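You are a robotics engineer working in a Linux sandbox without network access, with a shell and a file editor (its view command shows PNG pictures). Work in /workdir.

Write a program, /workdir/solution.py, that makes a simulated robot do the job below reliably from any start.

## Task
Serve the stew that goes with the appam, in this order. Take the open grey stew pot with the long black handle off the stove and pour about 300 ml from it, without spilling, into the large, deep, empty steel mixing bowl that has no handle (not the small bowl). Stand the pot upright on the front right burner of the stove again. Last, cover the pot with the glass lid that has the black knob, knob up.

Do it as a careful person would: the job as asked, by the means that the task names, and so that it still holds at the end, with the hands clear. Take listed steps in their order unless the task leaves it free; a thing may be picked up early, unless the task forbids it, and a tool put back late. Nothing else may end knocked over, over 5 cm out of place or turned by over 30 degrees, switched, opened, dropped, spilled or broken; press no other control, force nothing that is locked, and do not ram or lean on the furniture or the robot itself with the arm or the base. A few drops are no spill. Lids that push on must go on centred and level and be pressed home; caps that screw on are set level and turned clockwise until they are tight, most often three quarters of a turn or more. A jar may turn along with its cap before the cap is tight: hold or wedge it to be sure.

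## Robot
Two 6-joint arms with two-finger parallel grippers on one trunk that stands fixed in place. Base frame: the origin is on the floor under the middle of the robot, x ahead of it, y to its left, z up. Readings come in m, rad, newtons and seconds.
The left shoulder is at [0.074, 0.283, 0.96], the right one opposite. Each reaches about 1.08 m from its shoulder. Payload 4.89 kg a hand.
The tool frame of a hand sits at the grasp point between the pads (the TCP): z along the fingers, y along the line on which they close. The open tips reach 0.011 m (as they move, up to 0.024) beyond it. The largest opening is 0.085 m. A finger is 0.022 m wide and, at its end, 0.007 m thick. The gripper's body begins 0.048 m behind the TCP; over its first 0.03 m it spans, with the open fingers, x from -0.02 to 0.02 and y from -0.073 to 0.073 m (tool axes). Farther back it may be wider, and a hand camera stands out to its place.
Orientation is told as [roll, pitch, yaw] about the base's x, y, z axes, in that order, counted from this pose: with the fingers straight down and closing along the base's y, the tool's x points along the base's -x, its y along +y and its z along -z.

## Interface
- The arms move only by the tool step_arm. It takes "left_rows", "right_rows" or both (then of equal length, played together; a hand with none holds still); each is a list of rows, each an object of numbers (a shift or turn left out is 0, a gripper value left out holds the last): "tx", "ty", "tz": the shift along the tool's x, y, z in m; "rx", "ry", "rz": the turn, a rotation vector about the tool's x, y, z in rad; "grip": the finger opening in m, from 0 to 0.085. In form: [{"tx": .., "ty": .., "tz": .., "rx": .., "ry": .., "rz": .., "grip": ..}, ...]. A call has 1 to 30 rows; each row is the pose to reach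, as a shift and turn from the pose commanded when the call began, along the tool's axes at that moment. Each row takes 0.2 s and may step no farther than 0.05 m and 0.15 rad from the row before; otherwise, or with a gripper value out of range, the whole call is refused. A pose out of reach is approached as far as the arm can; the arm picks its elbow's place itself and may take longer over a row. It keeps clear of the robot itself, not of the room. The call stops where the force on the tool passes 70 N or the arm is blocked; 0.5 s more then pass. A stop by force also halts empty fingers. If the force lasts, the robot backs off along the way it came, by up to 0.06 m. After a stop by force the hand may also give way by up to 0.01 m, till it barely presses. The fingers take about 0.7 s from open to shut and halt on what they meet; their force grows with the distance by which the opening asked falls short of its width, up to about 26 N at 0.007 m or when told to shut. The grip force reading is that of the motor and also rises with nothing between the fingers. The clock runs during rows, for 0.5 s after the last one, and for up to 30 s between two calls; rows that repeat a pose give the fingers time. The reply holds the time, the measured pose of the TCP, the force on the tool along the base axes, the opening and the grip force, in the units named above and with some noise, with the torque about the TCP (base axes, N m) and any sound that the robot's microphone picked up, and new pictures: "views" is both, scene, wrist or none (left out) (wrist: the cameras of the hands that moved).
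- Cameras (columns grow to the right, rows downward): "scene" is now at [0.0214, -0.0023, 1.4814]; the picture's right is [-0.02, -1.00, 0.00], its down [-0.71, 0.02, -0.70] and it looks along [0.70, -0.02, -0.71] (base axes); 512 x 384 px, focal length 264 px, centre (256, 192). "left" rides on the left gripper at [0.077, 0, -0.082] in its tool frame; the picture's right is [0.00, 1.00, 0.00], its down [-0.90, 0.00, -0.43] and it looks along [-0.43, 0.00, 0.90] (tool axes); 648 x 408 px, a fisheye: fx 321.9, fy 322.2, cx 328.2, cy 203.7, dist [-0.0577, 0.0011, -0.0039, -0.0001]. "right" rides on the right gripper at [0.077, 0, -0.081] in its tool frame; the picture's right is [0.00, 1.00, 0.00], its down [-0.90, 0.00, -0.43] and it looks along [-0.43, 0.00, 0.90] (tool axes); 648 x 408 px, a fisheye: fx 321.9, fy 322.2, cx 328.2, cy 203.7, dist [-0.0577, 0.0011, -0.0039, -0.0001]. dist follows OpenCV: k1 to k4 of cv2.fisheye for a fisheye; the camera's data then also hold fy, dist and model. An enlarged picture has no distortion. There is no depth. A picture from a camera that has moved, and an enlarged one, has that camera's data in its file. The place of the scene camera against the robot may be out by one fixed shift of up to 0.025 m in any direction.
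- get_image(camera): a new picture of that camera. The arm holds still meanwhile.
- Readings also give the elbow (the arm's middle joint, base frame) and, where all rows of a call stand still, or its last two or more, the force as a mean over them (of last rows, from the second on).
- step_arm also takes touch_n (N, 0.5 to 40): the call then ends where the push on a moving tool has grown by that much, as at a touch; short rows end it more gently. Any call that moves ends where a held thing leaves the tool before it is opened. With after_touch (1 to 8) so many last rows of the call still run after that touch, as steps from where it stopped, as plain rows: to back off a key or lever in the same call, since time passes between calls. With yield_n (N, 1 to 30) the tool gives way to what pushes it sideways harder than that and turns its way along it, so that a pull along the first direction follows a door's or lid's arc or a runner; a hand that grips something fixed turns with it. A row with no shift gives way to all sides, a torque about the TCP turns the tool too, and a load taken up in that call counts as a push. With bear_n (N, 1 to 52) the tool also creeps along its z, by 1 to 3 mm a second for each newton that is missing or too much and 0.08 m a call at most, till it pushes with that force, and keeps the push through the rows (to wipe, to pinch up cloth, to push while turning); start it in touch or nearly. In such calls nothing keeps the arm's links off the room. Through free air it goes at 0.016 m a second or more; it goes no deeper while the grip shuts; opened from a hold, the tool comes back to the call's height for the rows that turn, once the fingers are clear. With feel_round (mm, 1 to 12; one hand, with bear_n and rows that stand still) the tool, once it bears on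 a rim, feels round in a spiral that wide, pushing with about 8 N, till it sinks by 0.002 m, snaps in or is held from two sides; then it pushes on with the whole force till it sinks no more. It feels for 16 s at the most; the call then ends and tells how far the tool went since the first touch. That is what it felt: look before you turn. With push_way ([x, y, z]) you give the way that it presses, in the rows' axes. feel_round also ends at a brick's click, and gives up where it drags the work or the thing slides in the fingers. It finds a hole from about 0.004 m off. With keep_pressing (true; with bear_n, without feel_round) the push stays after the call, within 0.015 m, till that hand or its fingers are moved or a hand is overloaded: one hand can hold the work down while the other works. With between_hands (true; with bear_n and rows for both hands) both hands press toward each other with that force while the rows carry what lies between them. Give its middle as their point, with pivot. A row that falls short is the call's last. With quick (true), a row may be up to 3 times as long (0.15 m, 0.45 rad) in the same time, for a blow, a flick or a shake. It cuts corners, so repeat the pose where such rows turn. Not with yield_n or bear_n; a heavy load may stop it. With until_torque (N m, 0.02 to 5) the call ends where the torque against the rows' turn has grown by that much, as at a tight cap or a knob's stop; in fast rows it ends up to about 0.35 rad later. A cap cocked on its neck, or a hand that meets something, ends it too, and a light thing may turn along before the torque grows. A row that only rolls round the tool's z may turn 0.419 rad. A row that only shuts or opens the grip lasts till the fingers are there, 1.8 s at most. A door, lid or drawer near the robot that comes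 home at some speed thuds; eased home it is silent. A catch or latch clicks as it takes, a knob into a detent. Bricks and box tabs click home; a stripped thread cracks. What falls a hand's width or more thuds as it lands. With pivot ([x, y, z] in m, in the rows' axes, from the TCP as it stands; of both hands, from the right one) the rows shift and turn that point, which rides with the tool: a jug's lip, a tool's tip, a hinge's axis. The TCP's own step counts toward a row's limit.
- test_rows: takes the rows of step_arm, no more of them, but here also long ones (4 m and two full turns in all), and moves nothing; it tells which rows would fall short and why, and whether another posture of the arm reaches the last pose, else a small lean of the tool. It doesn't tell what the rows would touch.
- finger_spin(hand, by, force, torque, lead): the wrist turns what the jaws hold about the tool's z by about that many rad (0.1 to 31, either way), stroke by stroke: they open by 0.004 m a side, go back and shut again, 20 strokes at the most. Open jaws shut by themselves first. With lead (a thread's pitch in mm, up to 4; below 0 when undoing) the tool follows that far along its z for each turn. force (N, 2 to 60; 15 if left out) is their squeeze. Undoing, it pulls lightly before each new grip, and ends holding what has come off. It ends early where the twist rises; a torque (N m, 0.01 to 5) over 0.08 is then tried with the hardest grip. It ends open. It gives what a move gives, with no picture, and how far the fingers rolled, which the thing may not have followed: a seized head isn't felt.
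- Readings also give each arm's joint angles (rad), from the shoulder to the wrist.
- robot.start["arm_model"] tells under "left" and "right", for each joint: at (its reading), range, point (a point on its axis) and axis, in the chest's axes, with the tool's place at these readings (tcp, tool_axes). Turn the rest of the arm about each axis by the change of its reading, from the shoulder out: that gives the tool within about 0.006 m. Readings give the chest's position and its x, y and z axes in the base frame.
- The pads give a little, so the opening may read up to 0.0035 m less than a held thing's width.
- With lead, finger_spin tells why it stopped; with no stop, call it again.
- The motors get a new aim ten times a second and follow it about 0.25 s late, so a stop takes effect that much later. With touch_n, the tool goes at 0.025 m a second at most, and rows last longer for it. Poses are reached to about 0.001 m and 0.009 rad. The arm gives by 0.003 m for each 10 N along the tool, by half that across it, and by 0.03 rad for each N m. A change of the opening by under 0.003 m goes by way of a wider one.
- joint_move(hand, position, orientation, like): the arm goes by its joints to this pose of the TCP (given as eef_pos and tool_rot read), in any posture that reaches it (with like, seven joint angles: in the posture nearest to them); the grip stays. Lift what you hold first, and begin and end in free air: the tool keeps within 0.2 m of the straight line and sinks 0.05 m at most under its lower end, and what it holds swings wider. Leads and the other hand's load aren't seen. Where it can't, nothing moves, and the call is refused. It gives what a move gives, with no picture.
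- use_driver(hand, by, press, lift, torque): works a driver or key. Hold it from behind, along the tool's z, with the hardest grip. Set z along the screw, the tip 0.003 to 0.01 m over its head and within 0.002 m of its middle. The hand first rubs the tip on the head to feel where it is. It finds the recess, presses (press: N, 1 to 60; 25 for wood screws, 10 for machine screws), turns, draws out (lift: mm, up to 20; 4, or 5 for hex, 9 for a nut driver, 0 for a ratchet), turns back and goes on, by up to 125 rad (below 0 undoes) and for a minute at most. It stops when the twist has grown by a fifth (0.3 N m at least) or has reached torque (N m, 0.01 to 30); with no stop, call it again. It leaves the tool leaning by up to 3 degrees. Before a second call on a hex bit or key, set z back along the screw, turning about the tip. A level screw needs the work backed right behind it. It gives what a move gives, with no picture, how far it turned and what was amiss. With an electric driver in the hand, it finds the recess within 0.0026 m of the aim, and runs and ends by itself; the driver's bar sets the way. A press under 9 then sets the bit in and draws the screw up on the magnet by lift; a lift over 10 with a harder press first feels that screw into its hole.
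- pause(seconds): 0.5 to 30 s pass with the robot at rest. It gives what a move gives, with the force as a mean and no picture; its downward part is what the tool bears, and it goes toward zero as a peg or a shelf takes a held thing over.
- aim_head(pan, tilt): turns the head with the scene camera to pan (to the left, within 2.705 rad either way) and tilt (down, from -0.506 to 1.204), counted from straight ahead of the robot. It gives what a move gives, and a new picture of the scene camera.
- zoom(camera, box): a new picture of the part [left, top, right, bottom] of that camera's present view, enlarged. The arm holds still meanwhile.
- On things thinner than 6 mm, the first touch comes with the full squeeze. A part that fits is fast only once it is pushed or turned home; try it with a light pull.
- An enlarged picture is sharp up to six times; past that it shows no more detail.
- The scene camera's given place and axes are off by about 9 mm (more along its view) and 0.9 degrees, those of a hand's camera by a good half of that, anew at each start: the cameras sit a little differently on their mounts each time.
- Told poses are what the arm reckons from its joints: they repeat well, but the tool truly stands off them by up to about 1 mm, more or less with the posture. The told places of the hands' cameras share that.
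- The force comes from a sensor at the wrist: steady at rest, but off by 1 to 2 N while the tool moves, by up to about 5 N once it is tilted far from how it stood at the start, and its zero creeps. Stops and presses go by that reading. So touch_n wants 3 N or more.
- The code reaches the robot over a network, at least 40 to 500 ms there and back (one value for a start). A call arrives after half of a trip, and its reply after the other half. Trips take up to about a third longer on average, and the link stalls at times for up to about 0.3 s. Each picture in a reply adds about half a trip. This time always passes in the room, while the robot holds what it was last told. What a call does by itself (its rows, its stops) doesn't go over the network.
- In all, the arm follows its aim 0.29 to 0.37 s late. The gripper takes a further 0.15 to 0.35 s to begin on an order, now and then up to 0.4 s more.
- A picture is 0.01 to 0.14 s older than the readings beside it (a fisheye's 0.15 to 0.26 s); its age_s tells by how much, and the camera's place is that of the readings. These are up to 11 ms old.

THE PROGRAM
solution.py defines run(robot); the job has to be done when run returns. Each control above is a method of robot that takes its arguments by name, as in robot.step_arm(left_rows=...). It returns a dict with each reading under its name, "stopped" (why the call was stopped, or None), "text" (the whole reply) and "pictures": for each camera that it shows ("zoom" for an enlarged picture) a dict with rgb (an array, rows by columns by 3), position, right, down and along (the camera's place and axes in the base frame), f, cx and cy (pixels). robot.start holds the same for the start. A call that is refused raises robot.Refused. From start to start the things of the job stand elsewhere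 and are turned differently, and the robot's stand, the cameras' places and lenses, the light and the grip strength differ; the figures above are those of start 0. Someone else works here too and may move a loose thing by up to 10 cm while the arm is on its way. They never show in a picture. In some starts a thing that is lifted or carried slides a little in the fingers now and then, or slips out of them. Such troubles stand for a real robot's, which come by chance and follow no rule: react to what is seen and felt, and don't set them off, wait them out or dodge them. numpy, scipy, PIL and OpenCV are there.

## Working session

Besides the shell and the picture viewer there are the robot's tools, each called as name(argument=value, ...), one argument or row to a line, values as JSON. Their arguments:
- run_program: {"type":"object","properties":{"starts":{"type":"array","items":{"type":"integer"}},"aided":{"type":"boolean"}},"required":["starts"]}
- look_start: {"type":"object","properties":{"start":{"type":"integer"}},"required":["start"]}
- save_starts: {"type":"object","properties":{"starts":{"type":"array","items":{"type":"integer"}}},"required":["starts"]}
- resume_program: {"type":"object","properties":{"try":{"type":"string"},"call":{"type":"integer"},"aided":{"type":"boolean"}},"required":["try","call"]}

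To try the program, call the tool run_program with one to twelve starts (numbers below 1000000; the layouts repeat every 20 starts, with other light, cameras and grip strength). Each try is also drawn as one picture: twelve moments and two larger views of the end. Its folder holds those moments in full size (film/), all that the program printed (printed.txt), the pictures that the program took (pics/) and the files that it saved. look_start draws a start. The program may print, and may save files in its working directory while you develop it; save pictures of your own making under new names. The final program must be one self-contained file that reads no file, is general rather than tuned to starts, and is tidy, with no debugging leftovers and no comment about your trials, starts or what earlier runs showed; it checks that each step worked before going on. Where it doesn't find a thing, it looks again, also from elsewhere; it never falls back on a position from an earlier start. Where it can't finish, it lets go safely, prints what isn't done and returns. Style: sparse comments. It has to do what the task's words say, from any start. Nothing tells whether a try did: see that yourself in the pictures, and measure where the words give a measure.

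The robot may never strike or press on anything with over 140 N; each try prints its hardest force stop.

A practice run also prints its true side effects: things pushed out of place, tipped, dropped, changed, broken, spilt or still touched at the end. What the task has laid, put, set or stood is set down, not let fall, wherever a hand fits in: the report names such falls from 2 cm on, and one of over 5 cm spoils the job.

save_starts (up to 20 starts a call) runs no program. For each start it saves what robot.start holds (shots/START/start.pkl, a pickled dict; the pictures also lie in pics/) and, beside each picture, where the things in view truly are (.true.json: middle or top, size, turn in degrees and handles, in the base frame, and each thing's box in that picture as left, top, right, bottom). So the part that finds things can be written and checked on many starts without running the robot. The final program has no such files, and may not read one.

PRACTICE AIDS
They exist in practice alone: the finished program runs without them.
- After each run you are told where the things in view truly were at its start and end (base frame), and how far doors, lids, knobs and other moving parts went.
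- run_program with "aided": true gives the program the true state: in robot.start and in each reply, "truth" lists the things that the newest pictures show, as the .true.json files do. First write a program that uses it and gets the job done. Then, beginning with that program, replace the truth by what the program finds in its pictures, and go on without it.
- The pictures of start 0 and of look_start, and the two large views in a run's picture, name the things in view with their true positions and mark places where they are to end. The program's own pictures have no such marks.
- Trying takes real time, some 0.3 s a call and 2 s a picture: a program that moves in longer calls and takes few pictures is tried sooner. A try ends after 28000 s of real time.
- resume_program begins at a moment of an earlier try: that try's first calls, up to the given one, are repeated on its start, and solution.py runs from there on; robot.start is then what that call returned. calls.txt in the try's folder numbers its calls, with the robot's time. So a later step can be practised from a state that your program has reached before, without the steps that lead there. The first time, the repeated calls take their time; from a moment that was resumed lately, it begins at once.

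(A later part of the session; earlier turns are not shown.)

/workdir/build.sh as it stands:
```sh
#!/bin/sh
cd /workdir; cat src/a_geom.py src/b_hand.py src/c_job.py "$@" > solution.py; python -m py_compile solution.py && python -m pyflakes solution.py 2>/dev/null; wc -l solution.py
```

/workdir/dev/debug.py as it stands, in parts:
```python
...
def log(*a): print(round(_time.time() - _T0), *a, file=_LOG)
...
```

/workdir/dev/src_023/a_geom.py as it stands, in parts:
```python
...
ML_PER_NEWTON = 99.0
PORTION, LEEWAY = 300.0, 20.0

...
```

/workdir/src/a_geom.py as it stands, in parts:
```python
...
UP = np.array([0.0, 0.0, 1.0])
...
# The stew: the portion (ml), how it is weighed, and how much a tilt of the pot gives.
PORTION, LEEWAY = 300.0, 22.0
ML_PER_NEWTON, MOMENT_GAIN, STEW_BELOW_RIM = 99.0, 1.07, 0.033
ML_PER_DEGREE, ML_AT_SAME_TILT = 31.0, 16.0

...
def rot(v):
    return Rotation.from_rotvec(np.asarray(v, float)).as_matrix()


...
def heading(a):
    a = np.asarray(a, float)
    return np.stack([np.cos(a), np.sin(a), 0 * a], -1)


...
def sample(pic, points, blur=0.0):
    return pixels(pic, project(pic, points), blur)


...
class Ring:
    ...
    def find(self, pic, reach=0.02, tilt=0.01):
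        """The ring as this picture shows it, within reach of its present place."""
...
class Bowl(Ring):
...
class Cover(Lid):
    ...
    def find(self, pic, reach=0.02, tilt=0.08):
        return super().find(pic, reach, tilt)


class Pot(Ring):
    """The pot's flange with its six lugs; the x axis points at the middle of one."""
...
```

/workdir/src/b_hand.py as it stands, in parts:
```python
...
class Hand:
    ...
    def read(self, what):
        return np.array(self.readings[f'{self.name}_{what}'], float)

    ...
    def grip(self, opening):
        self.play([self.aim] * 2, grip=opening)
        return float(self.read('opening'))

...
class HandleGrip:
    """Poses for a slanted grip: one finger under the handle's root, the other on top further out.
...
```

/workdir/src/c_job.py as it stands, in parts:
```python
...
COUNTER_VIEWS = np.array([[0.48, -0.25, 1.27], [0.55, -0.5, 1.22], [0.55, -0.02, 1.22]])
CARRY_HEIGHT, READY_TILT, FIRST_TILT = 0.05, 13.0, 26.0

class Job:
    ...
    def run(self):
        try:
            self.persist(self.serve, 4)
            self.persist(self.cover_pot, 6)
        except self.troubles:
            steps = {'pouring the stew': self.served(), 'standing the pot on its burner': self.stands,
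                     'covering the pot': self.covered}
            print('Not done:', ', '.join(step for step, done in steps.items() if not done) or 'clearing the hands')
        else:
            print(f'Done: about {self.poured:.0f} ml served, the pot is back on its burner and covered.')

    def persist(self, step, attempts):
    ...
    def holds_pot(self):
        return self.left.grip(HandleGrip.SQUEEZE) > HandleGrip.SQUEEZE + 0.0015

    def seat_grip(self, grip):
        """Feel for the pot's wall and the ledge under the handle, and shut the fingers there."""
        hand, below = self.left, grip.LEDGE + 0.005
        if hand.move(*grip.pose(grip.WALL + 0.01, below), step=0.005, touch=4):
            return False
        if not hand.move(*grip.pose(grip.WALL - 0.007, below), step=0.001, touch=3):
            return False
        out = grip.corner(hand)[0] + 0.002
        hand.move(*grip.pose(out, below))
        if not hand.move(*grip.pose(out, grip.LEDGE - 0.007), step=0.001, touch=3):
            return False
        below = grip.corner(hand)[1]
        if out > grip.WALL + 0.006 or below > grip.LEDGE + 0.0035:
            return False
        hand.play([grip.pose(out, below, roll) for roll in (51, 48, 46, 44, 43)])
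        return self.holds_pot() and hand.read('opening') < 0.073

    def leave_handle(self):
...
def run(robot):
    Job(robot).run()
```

```bash
cd /workdir && python - <<'EOF'
s = open('src/c_job.py').read()
s = s.replace("""        return self.left.grip(HandleGrip.SQUEEZE) > HandleGrip.SQUEEZE + 0.0015
""", """        return self.left.read('opening') > HandleGrip.SQUEEZE + 0.001 and self.left.read('finger_force') > 8
""")
s = s.replace("        return self.holds_pot() and hand.read('opening') < 0.073\n", "        return hand.grip(grip.SQUEEZE) < 0.073 and self.holds_pot()\n")
open('src/c_job.py', 'w').write(s)
EOF
./build.sh dev/debug.py
cat > dev/sum.sh <<'EOF'
#!/bin/sh
# usage: sum.sh run...   short digest of a try
for r in "$@"; do echo "== $r"; grep -E 'HOLD|WEIGH|RAISED|=> None|DONE (pour|lid_on|seat)|play 2 0.0|reaches False|4 True left' runs/$r/log.txt | sed 's/ sag.*//; s/seen 0.00//; s/None //g; s/False //; s/^[0-9]* *//; s/ F\[.*open/ open/' | tr -s ' ' | awk '/^HOLD/{k=$2$3$4$5; if (k==last) next; last=k} {print}' | cut -c1-130; done
EOF
chmod +x dev/sum.sh
```

```text
940 solution.py
```

run_program(
  starts=[23,27,17,28,26,29],
)

```text
start 23: the program ran to its end; ended at 395 s after 236 calls; force stops 0; side effects: none; picture: runs/026_start23/film.png
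truly, at the start (base frame, m): stew pot middle [0.693, 0.254, 0.985], turned -90.0 degrees; steel mixing bowl middle [0.547, -0.04, 0.847], turned -12.0 degrees; large glass lid middle [0.507, -0.485, 0.829], turned 158.0 degrees; front right burner knob middle [0.566, 0.24, 0.854], turned to 0.0 degrees (shut 0.0, open 150.0); back right burner knob middle [0.566, 0.36, 0.854], turned to 0.0 degrees (shut 0.0, open 150.0); pan support middle [0.742, 0.25, 0.917], turned -44.0 degrees
truly, at the end (base frame, m): stew pot middle [0.707, 0.258, 0.985], turned -90.0 degrees; steel mixing bowl middle [0.547, -0.04, 0.847], turned -12.0 degrees; large glass lid middle [0.741, 0.247, 1.052], turned -163.0 degrees; pan support middle [0.743, 0.25, 0.917], turned -44.0 degrees; burner head middle [0.742, 0.25, 0.909], turned 48.0 degrees; pan support middle [0.977, 0.25, 0.916], turned -60.0 degrees; burner head middle [0.977, 0.25, 0.909], turned 0.0 degrees; front right burner knob middle [0.566, 0.24, 0.854], turned to 0.0 degrees (shut 0.0, open 150.0); back right burner knob middle [0.566, 0.36, 0.854], turned to 0.0 degrees (shut 0.0, open 150.0); fluted dinner plate middle [0.708, 0.621, 0.949], turned -90.0 degrees; appam pancake middle [0.706, 0.625, 0.948]; back left burner knob middle [0.566, 0.49, 0.854], turned to 150.0 degrees (shut 0.0, open 150.0); pan support middle [0.742, 0.6, 0.916], turned -70.0 degrees
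truly, parts that move: front right burner knob turns from 0 (shut) to 150 (open) degrees: 0 at the start, 0 to 0 on the way, 0 at the end; back right burner knob turns from 0 (shut) to 150 (open) degrees: 0 at the start, 0 to 0 on the way, 0 at the end; back left burner knob turns from 0 (shut) to 150 (open) degrees: 150 at the start, 150 to 150 on the way, 150 at the end; front left burner knob turns from 0 (shut) to 150 (open) degrees: 0 at the start, 0 to 0 on the way, 0 at the end; top drawer slides from 0 (shut) to 475 (open) mm: 0 at the start, 0 to 0 on the way, 0 at the end; second drawer slides from 0 (shut) to 475 (open) mm: 0 at the start, 0 to 0 on the way, 0 at the end
Trouble: left hand: stopped in row 12 (left hand): the held thing left the tool; the commanded pose is now the measured one
Trouble: left hand: stopped in row 11 (left hand): the held thing left the tool; the commanded pose is now the measured one
Trouble: left hand: stopped in row 12 (left hand): the held thing left the tool; the commanded pose is now the measured one
Done: about 297 ml served, the pot is back on its burner and covered.

start 27: the program ran to its end; ended at 280 s after 165 calls; force stops 0; side effects: none; picture: runs/026_start27/film.png
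truly, at the start (base frame, m): stew pot middle [0.793, 0.254, 0.985], turned -90.0 degrees; steel mixing bowl middle [0.61, -0.057, 0.847], turned -42.0 degrees; large glass lid middle [0.631, -0.431, 0.829], turned 174.0 degrees
truly, at the end (base frame, m): stew pot middle [0.809, 0.266, 0.985], turned -101.0 degrees; steel mixing bowl middle [0.61, -0.057, 0.847], turned -42.0 degrees; large glass lid middle [0.838, 0.25, 1.052], turned -137.0 degrees; pan support middle [0.842, 0.25, 0.917], turned -44.0 degrees; burner head middle [0.842, 0.25, 0.909], turned 48.0 degrees; pan support middle [1.077, 0.25, 0.916], turned -60.0 degrees; burner head middle [1.077, 0.25, 0.909], turned 0.0 degrees; front right burner knob middle [0.666, 0.24, 0.854], turned to 0.0 degrees (shut 0.0, open 150.0); back right burner knob middle [0.666, 0.36, 0.854], turned to 0.0 degrees (shut 0.0, open 150.0); fluted dinner plate middle [0.808, 0.621, 0.949], turned -90.0 degrees; appam pancake middle [0.806, 0.625, 0.948]; pan support middle [0.842, 0.6, 0.916], turned -70.0 degrees; back left burner knob middle [0.666, 0.49, 0.854], turned to 150.0 degrees (shut 0.0, open 150.0); burner head middle [0.842, 0.6, 0.909], turned -30.0 degrees
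truly, parts that move: front right burner knob turns from 0 (shut) to 150 (open) degrees: 0 at the start, 0 to 0 on the way, 0 at the end; back right burner knob turns from 0 (shut) to 150 (open) degrees: 0 at the start, 0 to 0 on the way, 0 at the end; back left burner knob turns from 0 (shut) to 150 (open) degrees: 150 at the start, 150 to 150 on the way, 150 at the end; front left burner knob turns from 0 (shut) to 150 (open) degrees: 0 at the start, 0 to 0 on the way, 0 at the end; top drawer slides from 0 (shut) to 475 (open) mm: 0 at the start, 0 to 0 on the way, 0 at the end; second drawer slides from 0 (shut) to 475 (open) mm: 0 at the start, 0 to 0 on the way, 0 at the end
Done: about 285 ml served, the pot is back on its burner and covered.

start 17: the program ran to its end; ended at 343 s after 184 calls; force stops 0; side effects: none; picture: runs/026_start17/film.png
truly, at the start (base frame, m): stew pot middle [0.793, 0.354, 0.985], turned -90.0 degrees; steel mixing bowl middle [0.577, 0.056, 0.847], turned 159.0 degrees; large glass lid middle [0.607, -0.475, 0.829], turned -98.0 degrees
truly, at the end (base frame, m): stew pot middle [0.805, 0.36, 0.985], turned -90.0 degrees; steel mixing bowl middle [0.577, 0.056, 0.847], turned 159.0 degrees; front right burner top [0.842, 0.35, 0.941], turned -90.0 degrees; large glass lid middle [0.844, 0.345, 1.052], turned -52.0 degrees; pan support middle [0.842, 0.35, 0.917], turned -44.0 degrees; burner head middle [0.842, 0.35, 0.909], turned 48.0 degrees; pan support middle [1.077, 0.35, 0.916], turned -60.0 degrees; burner head middle [1.077, 0.35, 0.909], turned 0.0 degrees; front right burner knob middle [0.666, 0.34, 0.854], turned to 0.0 degrees (shut 0.0, open 150.0); back right burner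 knob middle [0.666, 0.46, 0.854], turned to 0.0 degrees (shut 0.0, open 150.0); fluted dinner plate middle [0.808, 0.721, 0.949], turned -90.0 degrees; appam pancake middle [0.806, 0.725, 0.948]; pan support middle [0.842, 0.7, 0.916], turned -70.0 degrees; back left burner knob middle [0.666, 0.59, 0.854], turned to 150.0 degrees (shut 0.0, open 150.0); burner head middle [0.842, 0.7, 0.909], turned -30.0 degrees
truly, parts that move: front right burner knob turns from 0 (shut) to 150 (open) degrees: 0 at the start, 0 to 0 on the way, 0 at the end; back right burner knob turns from 0 (shut) to 150 (open) degrees: 0 at the start, 0 to 0 on the way, 0 at the end; back left burner knob turns from 0 (shut) to 150 (open) degrees: 150 at the start, 150 to 150 on the way, 150 at the end; front left burner knob turns from 0 (shut) to 150 (open) degrees: 0 at the start, 0 to 0 on the way, 0 at the end; top drawer slides from 0 (shut) to 475 (open) mm: 0 at the start, 0 to 0 on the way, 0 at the end; second drawer slides from 0 (shut) to 475 (open) mm: 0 at the start, 0 to 0 on the way, 0 at the end
Trouble: right hand: stopped in row 6 (right hand): the held thing left the tool; the commanded pose is now the measured one
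Trouble: right hand: stopped in row 3 (right hand): the held thing left the tool; the commanded pose is now the measured one
Done: about 285 ml served, the pot is back on its burner and covered.

start 28: the program ran to its end; ended at 298 s after 140 calls; force stops 0; side effects: none; picture: runs/026_start28/film.png
truly, at the start (base frame, m): stew pot middle [0.793, 0.305, 0.985], turned -90.0 degrees; steel mixing bowl middle [0.619, -0.044, 0.847], turned 87.0 degrees; large glass lid middle [0.603, -0.271, 0.829], turned -95.0 degrees; front right burner knob middle [0.666, 0.29, 0.854], turned to 0.0 degrees (shut 0.0, open 150.0); back right burner knob middle [0.666, 0.41, 0.854], turned to 0.0 degrees (shut 0.0, open 150.0)
truly, at the end (base frame, m): stew pot middle [0.806, 0.31, 0.985], turned -90.0 degrees; steel mixing bowl middle [0.619, -0.044, 0.847], turned 87.0 degrees; large glass lid middle [0.84, 0.298, 1.052], turned -52.0 degrees; pan support middle [0.842, 0.3, 0.917], turned -44.0 degrees; burner head middle [0.842, 0.3, 0.909], turned 48.0 degrees; pan support middle [1.077, 0.3, 0.916], turned -60.0 degrees; burner head middle [1.077, 0.3, 0.909], turned 0.0 degrees; front right burner knob middle [0.666, 0.29, 0.854], turned to 0.0 degrees (shut 0.0, open 150.0); back right burner knob middle [0.666, 0.41, 0.854], turned to 0.0 degrees (shut 0.0, open 150.0); fluted dinner plate middle [0.808, 0.671, 0.949], turned -90.0 degrees; appam pancake middle [0.806, 0.675, 0.948]; pan support middle [0.842, 0.65, 0.916], turned -70.0 degrees; back left burner knob middle [0.666, 0.54, 0.854], turned to 150.0 degrees (shut 0.0, open 150.0)
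truly, parts that move: front right burner knob turns from 0 (shut) to 150 (open) degrees: 0 at the start, 0 to 0 on the way, 0 at the end; back right burner knob turns from 0 (shut) to 150 (open) degrees: 0 at the start, 0 to 0 on the way, 0 at the end; back left burner knob turns from 0 (shut) to 150 (open) degrees: 150 at the start, 150 to 150 on the way, 150 at the end; front left burner knob turns from 0 (shut) to 150 (open) degrees: 0 at the start, 0 to 0 on the way, 0 at the end; top drawer slides from 0 (shut) to 475 (open) mm: 0 at the start, 0 to 0 on the way, 0 at the end; second drawer slides from 0 (shut) to 475 (open) mm: 0 at the start, 0 to 0 on the way, 0 at the end
Done: about 293 ml served, the pot is back on its burner and covered.

start 26: the program ran to its end; ended at 249 s after 143 calls; force stops 0; side effects: none; picture: runs/026_start26/film.png
truly, at the start (base frame, m): stew pot middle [0.743, 0.354, 0.985], turned -90.0 degrees; steel mixing bowl middle [0.612, 0.011, 0.847], turned -3.0 degrees; large glass lid middle [0.532, -0.29, 0.829], turned 102.0 degrees; front right burner knob middle [0.616, 0.34, 0.854], turned to 0.0 degrees (shut 0.0, open 150.0); back right burner knob middle [0.616, 0.46, 0.854], turned to 0.0 degrees (shut 0.0, open 150.0); pan support middle [0.792, 0.35, 0.917], turned -44.0 degrees; back left burner knob middle [0.616, 0.59, 0.854], turned to 150.0 degrees (shut 0.0, open 150.0)
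truly, at the end (base frame, m): stew pot middle [0.759, 0.36, 0.985], turned -90.0 degrees; steel mixing bowl middle [0.612, 0.011, 0.847], turned -3.0 degrees; front right burner top [0.792, 0.35, 0.941], turned -90.0 degrees; large glass lid middle [0.791, 0.35, 1.051], turned 154.0 degrees; pan support middle [0.792, 0.35, 0.917], turned -44.0 degrees; burner head middle [0.792, 0.35, 0.909], turned 48.0 degrees; pan support middle [1.027, 0.35, 0.916], turned -60.0 degrees; burner head middle [1.027, 0.35, 0.909], turned 0.0 degrees; front right burner knob middle [0.616, 0.34, 0.854], turned to 0.0 degrees (shut 0.0, open 150.0); back right burner knob middle [0.616, 0.46, 0.854], turned to 0.0 degrees (shut 0.0, open 150.0); fluted dinner plate middle [0.758, 0.721, 0.949], turned -90.0 degrees; appam pancake middle [0.756, 0.725, 0.948]; pan support middle [0.792, 0.7, 0.916], turned -70.0 degrees; burner head middle [0.792, 0.7, 0.909], turned -30.0 degrees; back left burner knob middle [0.616, 0.59, 0.854], turned to 150.0 degrees (shut 0.0, open 150.0)
truly, parts that move: front right burner knob turns from 0 (shut) to 150 (open) degrees: 0 at the start, 0 to 0 on the way, 0 at the end; back right burner knob turns from 0 (shut) to 150 (open) degrees: 0 at the start, 0 to 0 on the way, 0 at the end; back left burner knob turns from 0 (shut) to 150 (open) degrees: 150 at the start, 150 to 150 on the way, 150 at the end; front left burner knob turns from 0 (shut) to 150 (open) degrees: 0 at the start, 0 to 0 on the way, 0 at the end; top drawer slides from 0 (shut) to 475 (open) mm: 0 at the start, 0 to 0 on the way, 0 at the end; second drawer slides from 0 (shut) to 475 (open) mm: 0 at the start, 0 to 0 on the way, 0 at the end
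Done: about 291 ml served, the pot is back on its burner and covered.

start 29: the program ran to its end; ended at 263 s after 140 calls; force stops 0; side effects: none; picture: runs/026_start29/film.png
truly, at the start (base frame, m): stew pot middle [0.743, 0.305, 0.985], turned -90.0 degrees; steel mixing bowl middle [0.566, 0.016, 0.847], turned 177.0 degrees; large glass lid middle [0.532, -0.256, 0.829], turned 87.0 degrees; front right burner knob middle [0.616, 0.29, 0.854], turned to 0.0 degrees (shut 0.0, open 150.0); back right burner knob middle [0.616, 0.41, 0.854], turned to 0.0 degrees (shut 0.0, open 150.0); pan support middle [0.792, 0.3, 0.917], turned -44.0 degrees; back left burner knob middle [0.616, 0.54, 0.854], turned to 150.0 degrees (shut 0.0, open 150.0)
truly, at the end (base frame, m): stew pot middle [0.758, 0.31, 0.985], turned -90.0 degrees; steel mixing bowl middle [0.566, 0.016, 0.847], turned 177.0 degrees; large glass lid middle [0.791, 0.299, 1.052], turned 126.0 degrees; pan support middle [0.793, 0.299, 0.917], turned -44.0 degrees; burner head middle [0.792, 0.3, 0.909], turned 48.0 degrees; pan support middle [1.027, 0.3, 0.916], turned -60.0 degrees; burner head middle [1.027, 0.3, 0.909], turned 0.0 degrees; front right burner knob middle [0.616, 0.29, 0.854], turned to 0.0 degrees (shut 0.0, open 150.0); back right burner knob middle [0.616, 0.41, 0.854], turned to 0.0 degrees (shut 0.0, open 150.0); fluted dinner plate middle [0.758, 0.671, 0.949], turned -90.0 degrees; appam pancake middle [0.756, 0.675, 0.948]; pan support middle [0.792, 0.65, 0.916], turned -70.0 degrees; back left burner knob middle [0.616, 0.54, 0.854], turned to 150.0 degrees (shut 0.0, open 150.0); burner head middle [0.792, 0.65, 0.909], turned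 -30.0 degrees
truly, parts that move: front right burner knob turns from 0 (shut) to 150 (open) degrees: 0 at the start, 0 to 0 on the way, 0 at the end; back right burner knob turns from 0 (shut) to 150 (open) degrees: 0 at the start, 0 to 0 on the way, 0 at the end; back left burner knob turns from 0 (shut) to 150 (open) degrees: 150 at the start, 150 to 150 on the way, 150 at the end; front left burner knob turns from 0 (shut) to 150 (open) degrees: 0 at the start, 0 to 0 on the way, 0 at the end; top drawer slides from 0 (shut) to 475 (open) mm: 0 at the start, 0 to 0 on the way, 0 at the end; second drawer slides from 0 (shut) to 475 (open) mm: 0 at the start, 0 to 0 on the way, 0 at the end
Done: about 294 ml served, the pot is back on its burner and covered.
```

```bash
cd /workdir; for r in 026_start23 026_start17; do echo == $r; sed -n '/DONE return_pot/,$p' runs/$r/log.txt | grep -E 'play|load|again|RAISED' | grep -vE 'take_lid RAISED|put_lid RAISED|lay_lid RAISED|cover_pot RAISED' | sed 's/ sag.*\]//; s/None //g; s/False //; s/M\[[^]]*\]//; s/^[0-9]* *//; s/yaw.*seen/seen/' | tr -s ' ' | cut -c1-130 | awk '/play 2 0.0 /{f=1} f{print} /again/{if(!f)print} /play 2 0.085/{f=0}'; done
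```

```text
== 026_start23
again None
again Lid [ 506. -486. 806.8] n[ 0. -0.8] seen 0.97
again Lid [ 508.5 -493.1 806.4] n[-0. -0.8] seen 1.00
again Lid [ 523.8 -553.3 806.3] n[-0.6 -0.4] seen 0.86
again Lid [ 524.6 -552.9 807.3] n[-0.5 -0.6] seen 1.00
play 2 0.0 right t217.8 p[ 524.3 -552.8 849.8] F[-1.2 -1.4 0.2] open 49.1 ff 41
play 4 right t219.3 p[ 524.3 -552.9 879.1] F[ 0.3 -0.8 -3.9] open 49.1 ff 41
load 4.05 221.5 [0.31, -1.14, -4.05] [0.14, 0.05, -0.02]
play 7 right t223.6 p[ 525.9 -382.5 890.2] F[-0.2 -2.4 -3.4] open 49.1 ff 41
play 22 4 True right t227.6 p[ 525.7 -382.6 849.8] F[ 0.2 -0.8 -2.9] open 48.8 ff 41
play 2 0.085 right t229.3 p[ 524.8 -382.2 849.8] F[ 0.6 -1.7 0.6] open 85.0 ff 0
again Lid [ 525.7 -383. 807. ] n[ 0.3 -1. ] seen 0.96
again Lid [ 525.6 -383.2 808. ] n[ 0.3 -1.1] seen 0.86
play 2 0.0 left t256.0 p[ 526.1 -383.7 849.5] F[-0.4 2.7 0. ] open 49.1 ff 41
play 4 left t257.6 p[ 526. -384.2 878.8] F[ 0. 0.6 -4.6] open 49.1 ff 41
load 4.44 259.8 [-0.11, 0.21, -4.44] [-0.05, -0.05, -0.01]
play RAISED Trouble('left hand: stopped in row 12 (left hand): the held thing left the tool; the commanded pose is now the measure
play 2 0.085 left t264.6 p[ 556.6 -288.8 1019.4] F[-0.1 1. -0.2] open 85.0 ff 0
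again None
again Lid [ 525.2 -382.7 805.8] n[ 0.2 -0.5] seen 0.97
again Lid [ 526.1 -382.2 807.7] n[ 0.3 -0.6] seen 0.82
play 2 0.0 left t295.1 p[ 526.5 -382.6 850.1] F[-1.2 2.5 -0.4] open 48.8 ff 41
play 4 left t296.6 p[ 526.3 -383.2 879. ] F[ 0.3 0.4 -5.1] open 48.8 ff 41
load 4.95 298.8 [0.2, 0.56, -4.95] [-0.15, 0.05, -0.06]
play RAISED Trouble('left hand: stopped in row 11 (left hand): the held thing left the tool; the commanded pose is now the measure
play 2 0.085 left t303.4 p[ 545. -325.6 1003.3] F[-0.1 0.8 -1.4] open 85.0 ff 0
again None
again Lid [ 529.4 -376.6 806.5] n[-0.1 -0.6] seen 0.99
again Lid [ 529.5 -376. 808. ] n[ 0.2 -0.2] seen 0.84
play 2 0.0 left t335.4 p[ 529.5 -375.8 849.7] F[ 0. 1.8 -0.3] open 48.8 ff 41
play 4 left t336.9 p[ 529.2 -376.5 879.4] F[-0.3 1.1 -4.3] open 48.8 ff 41
load 3.9 339.1 [-0.16, 0.78, -3.9] [-0.08, -0.03, -0.01]
play RAISED Trouble('left hand: stopped in row 12 (left hand): the held thing left the tool; the commanded pose is now the measure
play 2 0.085 left t344.3 p[ 557.6 -290.5 1015. ] F[ 0. 0.2 -0.5] open 85.0 ff 0
again None
again Lid [ 530.4 -375.7 806.8] n[ 0.1 -1.1] seen 0.96
again Lid [ 530.1 -375.9 808. ] n[ 0.3 -1.1] seen 0.83
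play 2 0.0 left t376.0 p[ 530.7 -376.9 850.2] F[ 0.2 1.9 -0.4] open 48.4 ff 42
play 4 left t377.5 p[ 530.7 -377.5 879.9] F[ 0.5 1.2 -4.8] open 48.4 ff 42
load 4.47 379.7 [0.46, 1.05, -4.47] [-0.14, 0.01, -0.04]
play 30 left t386.4 p[ 743.1 247.6 1111.2] F[-0.4 -0.7 -4.3] open 48.4 ff 41
play 22 4 True left t389.7 p[ 742.6 246.7 1080.3] F[-0.7 -0.1 -3. ] open 48.4 ff 41
play 2 0.085 left t391.4 p[ 742.9 247. 1080.4] F[ 0.6 -0.2 -0.7] open 84.6 ff 0
again Cover [ 741.5 249.1 1032.4] n[1.1 4.2] seen 0.88
== 026_start17
again None
again Lid [ 606.2 -476.4 804.8] n[-0.2 -0.1] seen 0.99
again Lid [ 606.4 -476.4 805.4] n[-0.6 -0.2] seen 1.00
play 2 0.0 right t242.9 p[ 605.3 -476. 847.9] F[0.1 0.1 3.7] open 49.2 ff 21
play 4 right t244.6 p[ 605.6 -476.9 877.3] F[ 0.4 -0.1 -3.9] open 49.2 ff 21
load 3.66 247.0 [0.01, 0.06, -3.66] [0.04, -0.04, -0.03]
play RAISED Trouble('right hand: stopped in row 6 (right hand): the held thing left the tool; the commanded pose is now the measur
play 2 0.085 right t251.8 p[ 576.2 -351.2 887.3] F[ 0.1 0. -0.2] open 85.2 ff 0
again None
again Lid [ 590.9 -412.4 805. ] n[-0.5 -0.4] seen 0.97
again Lid [ 590.5 -412.1 805.6] n[-0.7 -0.3] seen 0.97
play 2 0.0 right t278.1 p[ 589.4 -413. 846.8] F[-0.5 0.6 0.6] open 48.4 ff 20
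play 4 right t279.8 p[ 590. -413.2 876.6] F[ 0.1 -0.3 -3.7] open 48.4 ff 20
load 4.02 282.3 [-0.08, -0.47, -4.02] [0.09, -0.02, -0.02]
play RAISED Trouble('right hand: stopped in row 3 (right hand): the held thing left the tool; the commanded pose is now the measur
play 2 0.085 right t287.3 p[ 576. -352.5 887. ] F[ 0.3 -0.3 -0.2] open 85.2 ff 0
again None
again Lid [ 576.5 -362.3 804.6] n[-1.1 -0.4] seen 0.98
again Lid [ 577.9 -359.1 808.7] n[0.1 0.3] seen 0.79
play 2 0.0 left t321.7 p[ 577.5 -358.8 850.7] F[-1.4 0.7 2. ] open 48.4 ff 20
play 4 left t323.4 p[ 578.2 -359.2 880.4] F[-0.3 0.7 -4.7] open 48.4 ff 20
load 4.25 325.8 [-0.14, 0.54, -4.25] [-0.09, -0.01, 0.02]
play 30 left t332.7 p[ 843. 346.4 1115.3] F[-0.3 0. -3.5] open 48.4 ff 20
play 22 4 True left t336.4 p[ 842.9 345.9 1078.8] F[-0.2 0.1 -2.9] open 48.4 ff 21
play 2 0.085 left t338.1 p[ 843.3 346.6 1079.2] F[-0.3 0.3 0.3] open 85.2 ff 0
again Cover [ 845.5 348.1 1031. ] n[3.5 3.6] seen 0.93
```

View /workdir/runs/026_start23/film.png

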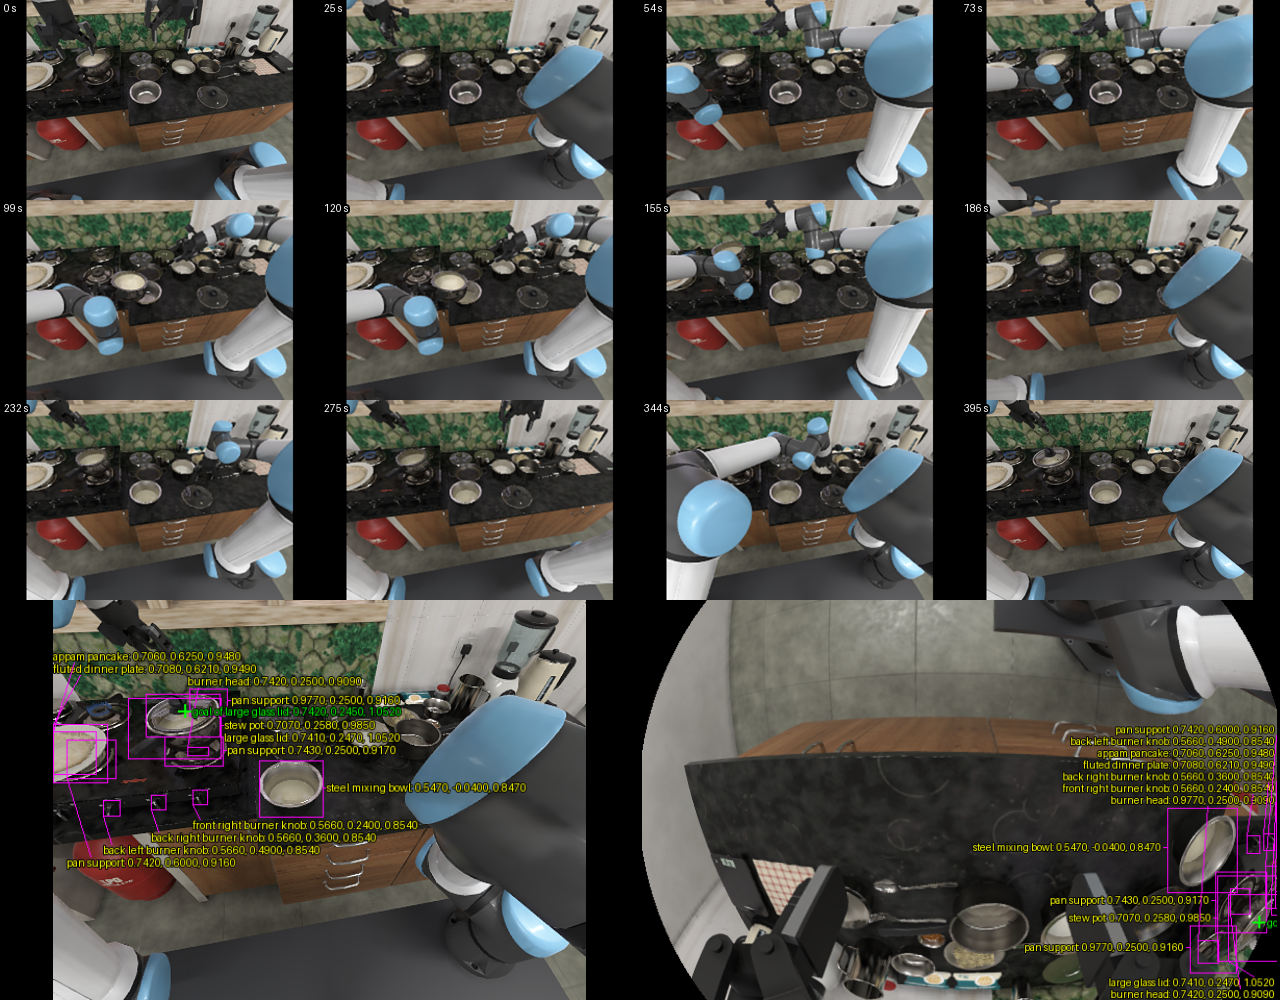

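```bash
cd /workdir && dev/sum.sh 026_start23 026_start27 026_start17 026_start28 | grep -vE 'play 2 0.0 (right|left) .*open 4|lid|RAISED|4 True'; dev/sum.sh 026_start26 026_start29 | grep -E '==|WEIGH|=> None|play 2 0.06'
```

```text
== 026_start23
play 2 0.06 left t77.1 p[ 624.6 322.7 1008.5] open 65.9 ff 25
DONE seat_grip True 0
HOLD [104.7 67.4 36.2] [-27.7 102.3 -96.9] Pot [ 723.7 248. 1096.3] n[-4.4 6.4] yaw 136.8 
HOLD [105.4 67.2 37.6] [-27.7 102.6 -97.1] Pot [ 510.5 37. 1080.8] n[0.7 1.4] yaw 109.9 
WEIGH [2111.6 2284.9] tilt 26.0 poured 0
WEIGH [1957.9 2209.7] tilt 26.0 poured 0
WEIGH [1966.4 2171.7] tilt 30.2 poured 154
WEIGH [1823.3 2049. ] tilt 30.2 poured 154
DONE pour 297
HOLD [105.1 67.6 36.3] [-28.3 102.6 -96.8] Pot [ 739.2 246.2 1080. ] n[0.3 1.2] yaw 139.7 
HOLD [104.2 67.3 35.4] [-28.1 102.4 -96.9] Pot [ 739. 246.8 1042.2] n[0.3 1.7] yaw 140.3 
play 2 0.076 left t165.9 p[ 633.8 319.2 1006.7] open 76.4 ff 0
play 2 0.085 right t205.1 p[ 502.9 -485.1 977.2] open 85.0 ff 0
play 2 0.085 right t229.3 p[ 524.8 -382.2 849.8] open 85.0 ff 0
play 2 0.085 right t230.4 p[ 524.8 -382.2 849.8] open 85.0 ff 0
play 2 0.085 left t264.6 p[ 556.6 -288.8 1019.4] open 85.0 ff 0
play 2 0.085 left t303.4 p[ 545. -325.6 1003.3] open 85.0 ff 0
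play 2 0.085 left t344.3 p[ 557.6 -290.5 1015. ] open 85.0 ff 0
play 2 0.085 left t391.4 p[ 742.9 247. 1080.4] open 84.6 ff 0
play 2 0.085 left t392.5 p[ 742.9 247. 1080.4] open 84.6 ff 0
== 026_start27
play 2 0.06 left t77.7 p[ 722.8 324.8 1007.5] open 64.5 ff 25
DONE seat_grip True 0
HOLD [106.9 66.5 36.3] [-25.8 103.3 -97. ] Pot [ 823.6 249.5 1098.7] n[-5.3 7.7] yaw 138.1 
HOLD [105.2 69.6 24.1] [ -34.6 103.4 -100.9] Pot [ 557.5 14.4 1078.9] n[0.5 0.1] yaw 102.2 
WEIGH [1980.6 2235.4] tilt 26.0 poured 0
WEIGH [1956. 2145.] tilt 26.0 poured 0
HOLD [109.2 67.4 26.9] [ -32.8 104.1 -101.4] Pot [ 574.5 13.2 1026. ] n[ 6.6 -8.9] yaw 110.4 
WEIGH [1875.2 2158.2] tilt 31.0 poured 90
WEIGH [1680.3 1935.5] tilt 31.0 poured 90
DONE pour 285
reaches False
HOLD [108.7 68. 26. ] [ -32.9 104. -101.3] Pot [ 842.1 248.2 1079.1] n[0.6 2. ] yaw 130.2 
reaches False
HOLD [108.7 68.1 26.1] [ -32.9 103.9 -101.4] Pot [ 843. 248.8 1041.8] n[0.7 2. ] yaw 130.3 
reaches False
play 2 0.076 left t172.5 p[ 746.9 337.1 1007.1] open 75.6 ff 0
play 2 0.085 right t213.3 p[ 631.9 -431.9 979.4] open 85.3 ff 0
play 2 0.085 right t233.8 p[ 607.2 -331.4 848.5] open 85.3 ff 0
play 2 0.085 right t234.9 p[ 607.2 -331.4 848.5] open 85.3 ff 0
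play 2 0.085 left t275.9 p[ 838.6 249.6 1075.5] open 84.8 ff 0
play 2 0.085 left t277.1 p[ 838.6 249.7 1075.5] open 84.8 ff 0
== 026_start17
play 2 0.06 left t86.2 p[ 723.2 425.9 1009.2] open 70.3 ff 20
DONE seat_grip True 0
HOLD [104.6 75.1 32.8] [-30.3 101.4 -95.4] Pot [ 823.3 343.1 1090.5] n[-3.3 4.7] yaw 136.2 
HOLD [104.5 74.4 32.6] [-30.3 101.5 -95.6] Pot [ 540. 131.3 1080.5] n[1. 1.2] yaw 110.3 
WEIGH [2077. 2181.3] tilt 26.0 poured 0
WEIGH [1963.9 2026.2] tilt 26.0 poured 0
HOLD [104.4 81.6 30.9] [-33.2 100.4 -94.6] Pot [ 539.1 125. 1013.8] n[ 7.2 -12.7] yaw 108.7 
WEIGH [1925.7 2032.5] tilt 30.16 poured 155
WEIGH [1795.9 1864.5] tilt 30.16 poured 155
DONE pour 285
HOLD [105.1 81.5 31.8] [-33.7 100.6 -94.5] Pot [ 842. 348.7 1080.8] n[0.1 1.4] yaw 140.2 
HOLD [104.3 81.7 31. ] [-33.5 100.4 -94.7] Pot [ 840. 348.5 1041.5] n[0.4 1.8] yaw 140.4 
play 2 0.0784 left t185.3 p[ 730.2 426.5 1008.2] open 79.2 ff 1
play 2 0.085 right t232.3 p[ 604.6 -476. 977.1] open 85.2 ff 0
play 2 0.085 right t251.8 p[ 576.2 -351.2 887.3] open 85.2 ff 0
play 2 0.085 right t267.6 p[ 590.1 -413.3 978. ] open 85.2 ff 0
play 2 0.085 right t287.3 p[ 576. -352.5 887. ] open 85.2 ff 0
play 2 0.085 left t338.1 p[ 843.3 346.6 1079.2] open 85.2 ff 0
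play 2 0.085 left t339.3 p[ 843.3 346.6 1079.2] open 85.2 ff 0
== 026_start28
play 2 0.06 left t92.6 p[ 723.3 374.6 1010.1] open 69.1 ff 24
DONE seat_grip True 0
HOLD [104.2 72.5 34.1] [-28.8 101.8 -95.3] Pot [ 822.7 294.5 1093.6] n[-3.4 5.3] yaw 137.1 
HOLD [102.1 73.2 30.9] [-30.9 101.5 -95.9] Pot [ 575.9 38.3 1080.3] n[0.7 0.5] yaw 108.5 
WEIGH [2204.7 2050. ] tilt 26.0 poured 0
WEIGH [2057.4 1871.4] tilt 26.0 poured 0
WEIGH [2052.4 1885.6] tilt 30.41 poured 147
WEIGH [1906.3 1753.3] tilt 30.41 poured 147
DONE pour 293
HOLD [102.6 72.3 31.8] [-30.9 101.6 -95.5] Pot [ 840.4 300.9 1081.9] n[0.2 1.3] yaw 140.4 
HOLD [102.5 72.7 31.3] [-31. 101.6 -95.7] Pot [ 839.7 299.8 1043.6] n[0.3 1.6] yaw 140.3 
play 2 0.076 left t204.6 p[ 734.6 374.6 1012.4] open 75.9 ff 0
play 2 0.085 left t291.9 p[ 840.1 299.1 1075.9] open 85.3 ff 0
play 2 0.085 left t293.3 p[ 840.1 299.1 1075.9] open 85.3 ff 0
== 026_start26
play 2 0.06 left t78.6 p[ 673.4 425.3 1009.8] open 69.8 ff 22
WEIGH [2263.4 1997.2] tilt 26.0 poured 0
WEIGH [2123.8 1835.8] tilt 26.0 poured 0
WEIGH [2118.9 1844. ] tilt 30.66 poured 140
WEIGH [1919. 1692.6] tilt 30.66 poured 140
== 026_start29
play 2 0.06 left t82.0 p[ 673.3 375.2 1009.6] open 69.6 ff 26
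WEIGH [2179.5 2162.5] tilt 26.0 poured 0
WEIGH [2030.1 1992.2] tilt 26.0 poured 0
WEIGH [2029.5 2015.6] tilt 30.34 poured 149
WEIGH [1885.3 1818.6] tilt 30.34 poured 149
```

```bash
cd /workdir && grep -E 'HOLD|WEIGH|see Pot' runs/026_start26/log.txt | sed 's/seen 0.00//' | tr -s ' ' | cut -c1-170 | sed -n '6,22p'; ls runs/026_start26/pics | head -60 | tr '\n' ' '; cat runs/026_start26/pics/$(ls runs/026_start26/pics | grep zoom.json | head -1)
```

```text
428 WEIGH [2263.4 1997.2] tilt 26.0 poured 0
438 see Pot [ 573.9 84.1 1018.3] n[ 6.7 -10. ] yaw 109.8 => Pot [ 573.2 83.9 1017.9] n[ 6.8 -10. ] yaw 109.7 seen 0.88
438 HOLD [104.2 73.5 29.7] [-29.8 101.5 -95.7] Pot [ 573.9 84.1 1018.3] n[ 6.7 -10. ] yaw 109.8 
701 WEIGH [2123.8 1835.8] tilt 26.0 poured 0
708 see Pot [ 574.4 83.8 1017.7] n[ 6.7 -10.2] yaw 109.8 => Pot [ 573.8 83.7 1017.2] n[ 6.9 -10.2] yaw 109.9 seen 0.88
708 HOLD [104.2 73.5 29.7] [-29.8 101.5 -95.7] Pot [ 574.4 83.8 1017.7] n[ 6.7 -10.2] yaw 109.8 
724 WEIGH [2118.9 1844. ] tilt 30.66 poured 140
732 see Pot [ 574.4 83.8 1017.7] n[ 6.7 -10.2] yaw 109.8 => Pot [ 573.8 83.7 1017.2] n[ 6.9 -10.3] yaw 109.9 seen 0.88
732 HOLD [104.2 73.5 29.7] [-29.8 101.5 -95.7] Pot [ 574.4 83.8 1017.7] n[ 6.7 -10.2] yaw 109.8 
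938 WEIGH [1919. 1692.6] tilt 30.66 poured 140
941 see Pot [ 574.3 83.6 1019.6] n[ 6. -9.7] yaw 109.9 => Pot [ 574.1 85.2 1017.6] n[ 6. -10.7] yaw 107.2 seen 0.88
941 HOLD [101.7 74.3 30. ] [-33.2 101.1 -96.8] Pot [ 574.1 85.2 1017.6] n[ 6. -10.7] yaw 107.2 
977 see Pot [ 791.7 351. 1081.8] n[-0.1 1.8] yaw 140.1 => Pot [ 794.3 353.8 1082.4] n[-0.3 1.4] yaw 139.9 seen 0.90
977 HOLD [102. 73.7 33.8] [-33.7 101.4 -96.5] Pot [ 794.3 353.8 1082.4] n[-0.3 1.4] yaw 139.9 
988 see Pot [ 793. 351.3 1044.3] n[-0.1 1.8] yaw 140.5 => Pot [ 792.1 351.2 1043.8] n[-0.1 1.9] yaw 140.5 seen 1.00
988 HOLD [101.2 73.6 33.2] [-33.5 101.3 -96.6] Pot [ 792.1 351.2 1043.8] n[-0.1 1.9] yaw 140.5 
1014 see Pot [ 792.4 351.7 1031.4] n[-0.9 2.5] yaw 140.4 => Pot [ 793.3 350.6 1030.7] n[0. 1.7] yaw 140.5 seen 0.99
000_left.json 000_left.png 000_right.json 000_right.png 000_scene.json 000_scene.png 002_right.json 002_right.png 005_right.json 005_right.png 009_left.json 009_left.png 012_zoom.json 012_zoom.png 014_zoom.json 014_zoom.png 017_zoom.json 017_zoom.png 032_zoom.json 032_zoom.png 033_zoom.json 033_zoom.png 041_zoom.json 041_zoom.png 056_zoom.json 056_zoom.png 058_right.json 058_right.png 062_zoom.json 062_zoom.png 064_right.json 064_right.png 075_right.json 075_right.png 076_zoom.json 076_zoom.png 086_zoom.json 086_zoom.png 096_right.json 096_right.png 097_zoom.json 097_zoom.png 106_zoom.json 106_zoom.png 113_zoom.json 113_zoom.png 116_zoom.json 116_zoom.png 125_zoom.json 125_zoom.png 142_left.json 142_left.png 144_right.json 144_right.png 146_right.json 146_right.png 152_left.json 152_left.png 155_left.json 155_left.png {"position": [0.674, 0.4312, 1.271], "right": [0.965, -0.0006, 0.2626], "down": [-0.1141, -0.9018, 0.417], "along": [0.2365, -0.4322, -0.8702], "f": 389.5, "cx": 298.5, "cy":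 404.6, "age_s": 0.203}
```

```bash
cd /workdir && cat > dev/level.py <<'EOF'
"""Independent check of the amount: stew depth below the rim in the first and last stove picture of a try."""
import sys, glob, json, re
exec(open('/workdir/src/a_geom.py').read())
def load(f):
    pic = {k: np.array(v) if isinstance(v, list) else v for k, v in json.load(open(f)).items()}
    pic['rgb'] = cv2.imread(f[:-4] + 'png')[:, :, ::-1].copy(); pic['tool'] = np.eye(3)
    return pic
def wall(d): return 0.084 + (d - 0.027) * 0.33
def depth(pic, pot):
    ways = heading(np.radians(np.arange(360.0))); ds = np.arange(0.015, 0.055, 0.0001)
    P = pot.centre - ds[:, None, None] * UP + wall(ds)[:, None, None] * ways
    t = (pot.centre[2] - P[-60, :, 2]) / (pic['position'][2] - P[-60, :, 2])
    Q = P[-60] + t[:, None] * (pic['position'] - P[-60])
    vis = np.hypot(*(Q - pot.centre)[:, :2].T) < 0.06
    g = np.nan_to_num(gaussian_filter(sample(pic, P[:, vis], 0.7), (5, 1), order=(1, 0)))
    k = np.median(g, 1).argmax()
    return ds[k]
for run in sys.argv[1:]:
    out = []
    files = [f for f in sorted(glob.glob(run + '/pics/*_zoom.json'))]
    way = np.array([0.1, 0.24, -0.28])
    pics = [p for p in map(load, files) if p['position'][1] < 0.2 and p['position'][0] > 0.55 and abs(p['position'][2] - 1.31) < 0.015 and p['along'][0] > 0.15]
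    for pic in (pics[0], pics[-1]):
        fits = [Pot(pic['position'] + way + s, rot(UP * np.radians(140))).find(pic).find(pic, 0.008) for s in ([0, 0, 0], [0.012, 0.005, 0])]
        pot = max(fits, key=lambda p: p.seen); out.append((depth(pic, pot), pot.seen))
    (d0, s0), (d1, s1) = out
    said = re.findall(r'about (\d+) ml', open(run + '/printed.txt').read())
    print(run, 'depth %.1f -> %.1f mm (seen %.2f %.2f)  level says %.0f ml, weighing says %s' % (d0 * 1e3, d1 * 1e3, s0, s1, np.pi * wall((d0 + d1) / 2) ** 2 * (d1 - d0) * 1e6, said[-1:] ))
EOF
python dev/level.py runs/024_start22 runs/024_start27 runs/024_start30 runs/024_start31 runs/024_start37 runs/026_start* runs/022_start20 runs/022_start24 runs/022_start28
```

```text
runs/024_start22 depth 29.7 -> 41.5 mm (seen 1.00 0.84)  level says 280 ml, weighing says ['318']
runs/024_start27 depth 29.2 -> 40.4 mm (seen 1.00 0.76)  level says 264 ml, weighing says ['312']
runs/024_start30 depth 29.6 -> 42.2 mm (seen 1.00 0.83)  level says 299 ml, weighing says ['292']
runs/024_start31 depth 28.9 -> 41.8 mm (seen 1.00 0.84)  level says 305 ml, weighing says ['278']
runs/024_start37 depth 29.5 -> 42.9 mm (seen 1.00 0.87)  level says 319 ml, weighing says ['314']
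runs/026_start17 depth 29.9 -> 40.9 mm (seen 1.00 0.99)  level says 260 ml, weighing says ['285']
runs/026_start23 depth 28.8 -> 40.2 mm (seen 1.00 0.98)  level says 268 ml, weighing says ['297']
runs/026_start26 depth 29.5 -> 41.5 mm (seen 1.00 0.99)  level says 284 ml, weighing says ['291']
runs/026_start27 depth 28.8 -> 41.2 mm (seen 1.00 1.00)  level says 292 ml, weighing says ['285']
runs/026_start28 depth 30.0 -> 41.2 mm (seen 1.00 0.99)  level says 265 ml, weighing says ['293']
runs/026_start29 depth 29.1 -> 40.9 mm (seen 1.00 0.98)  level says 278 ml, weighing says ['294']
runs/022_start20 depth 30.1 -> 43.0 mm (seen 1.00 0.80)  level says 308 ml, weighing says ['370']
runs/022_start24 depth 28.5 -> 40.0 mm (seen 1.00 0.84)  level says 270 ml, weighing says ['323']
runs/022_start28 depth 29.9 -> 41.2 mm (seen 1.00 0.84)  level says 268 ml, weighing says ['327']
```

```bash
cd /workdir && python - <<'EOF'
s = open('src/a_geom.py').read()
s = s.replace('PORTION, LEEWAY = 300.0, 22.0', 'PORTION, LEEWAY = 300.0, 20.0').replace('= 99.0, 1.07, 0.033', '= 96.5, 1.07, 0.033').replace('= 31.0, 16.0', '= 31.0, 12.0')
open('src/a_geom.py', 'w').write(s)
s = open('src/c_job.py').read()
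s = s.replace('0.05, 13.0, 26.0', '0.05, 13.0, 26.5').replace('self.persist(self.serve, 4)', 'self.persist(self.serve, 6)').replace('self.persist(self.cover_pot, 6)', 'self.persist(self.cover_pot, 15)')
open('src/c_job.py', 'w').write(s)
EOF
cat > dev/faults.py <<'EOF'


# ---- injected faults
_N = {}
def _nth(name): _N[name] = _N.get(name, 0) + 1; return _N[name]
def _patch(name):
    def deco(g):
        f = getattr(Job, name); setattr(Job, name, lambda j, *a, **k: g(j, lambda *b, **c: f(j, *b, **c), *a, **k))
    return deco
@_patch('seat_grip')
def _(j, f, grip):
    r = f(grip)
    return r and _nth('seat') > 1
@_patch('bowl_stays')
def _(j, f):
    n = _nth('bowl')
    if n in (1, 5):
        log('FAULT bowl'); j.bowl = Bowl(j.bowl.centre + ([0.06, 0.07, 0] if n == 1 else [-0.05, 0.03, 0]))
    return f()
@_patch('return_pot')
def _(j, f):
    if _nth('return') > 1: return f()
    true, g = j.burner, j.on_burner
    j.burner = true + [-0.015, -0.018, 0]; log('FAULT burner')
    j.on_burner = lambda pot: False
    try: return f()
    finally: j.burner = true; del j.on_burner
@_patch('put_lid')
def _(j, f, hold, centre, via=()):
    if hold.hand is j.left and _nth('lid') == 1:
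        log('FAULT lid'); centre = centre + [0.01, -0.024, 0]
    return f(hold, centre, via)
EOF
./build.sh dev/debug.py dev/faults.py
```

```text
972 solution.py
```

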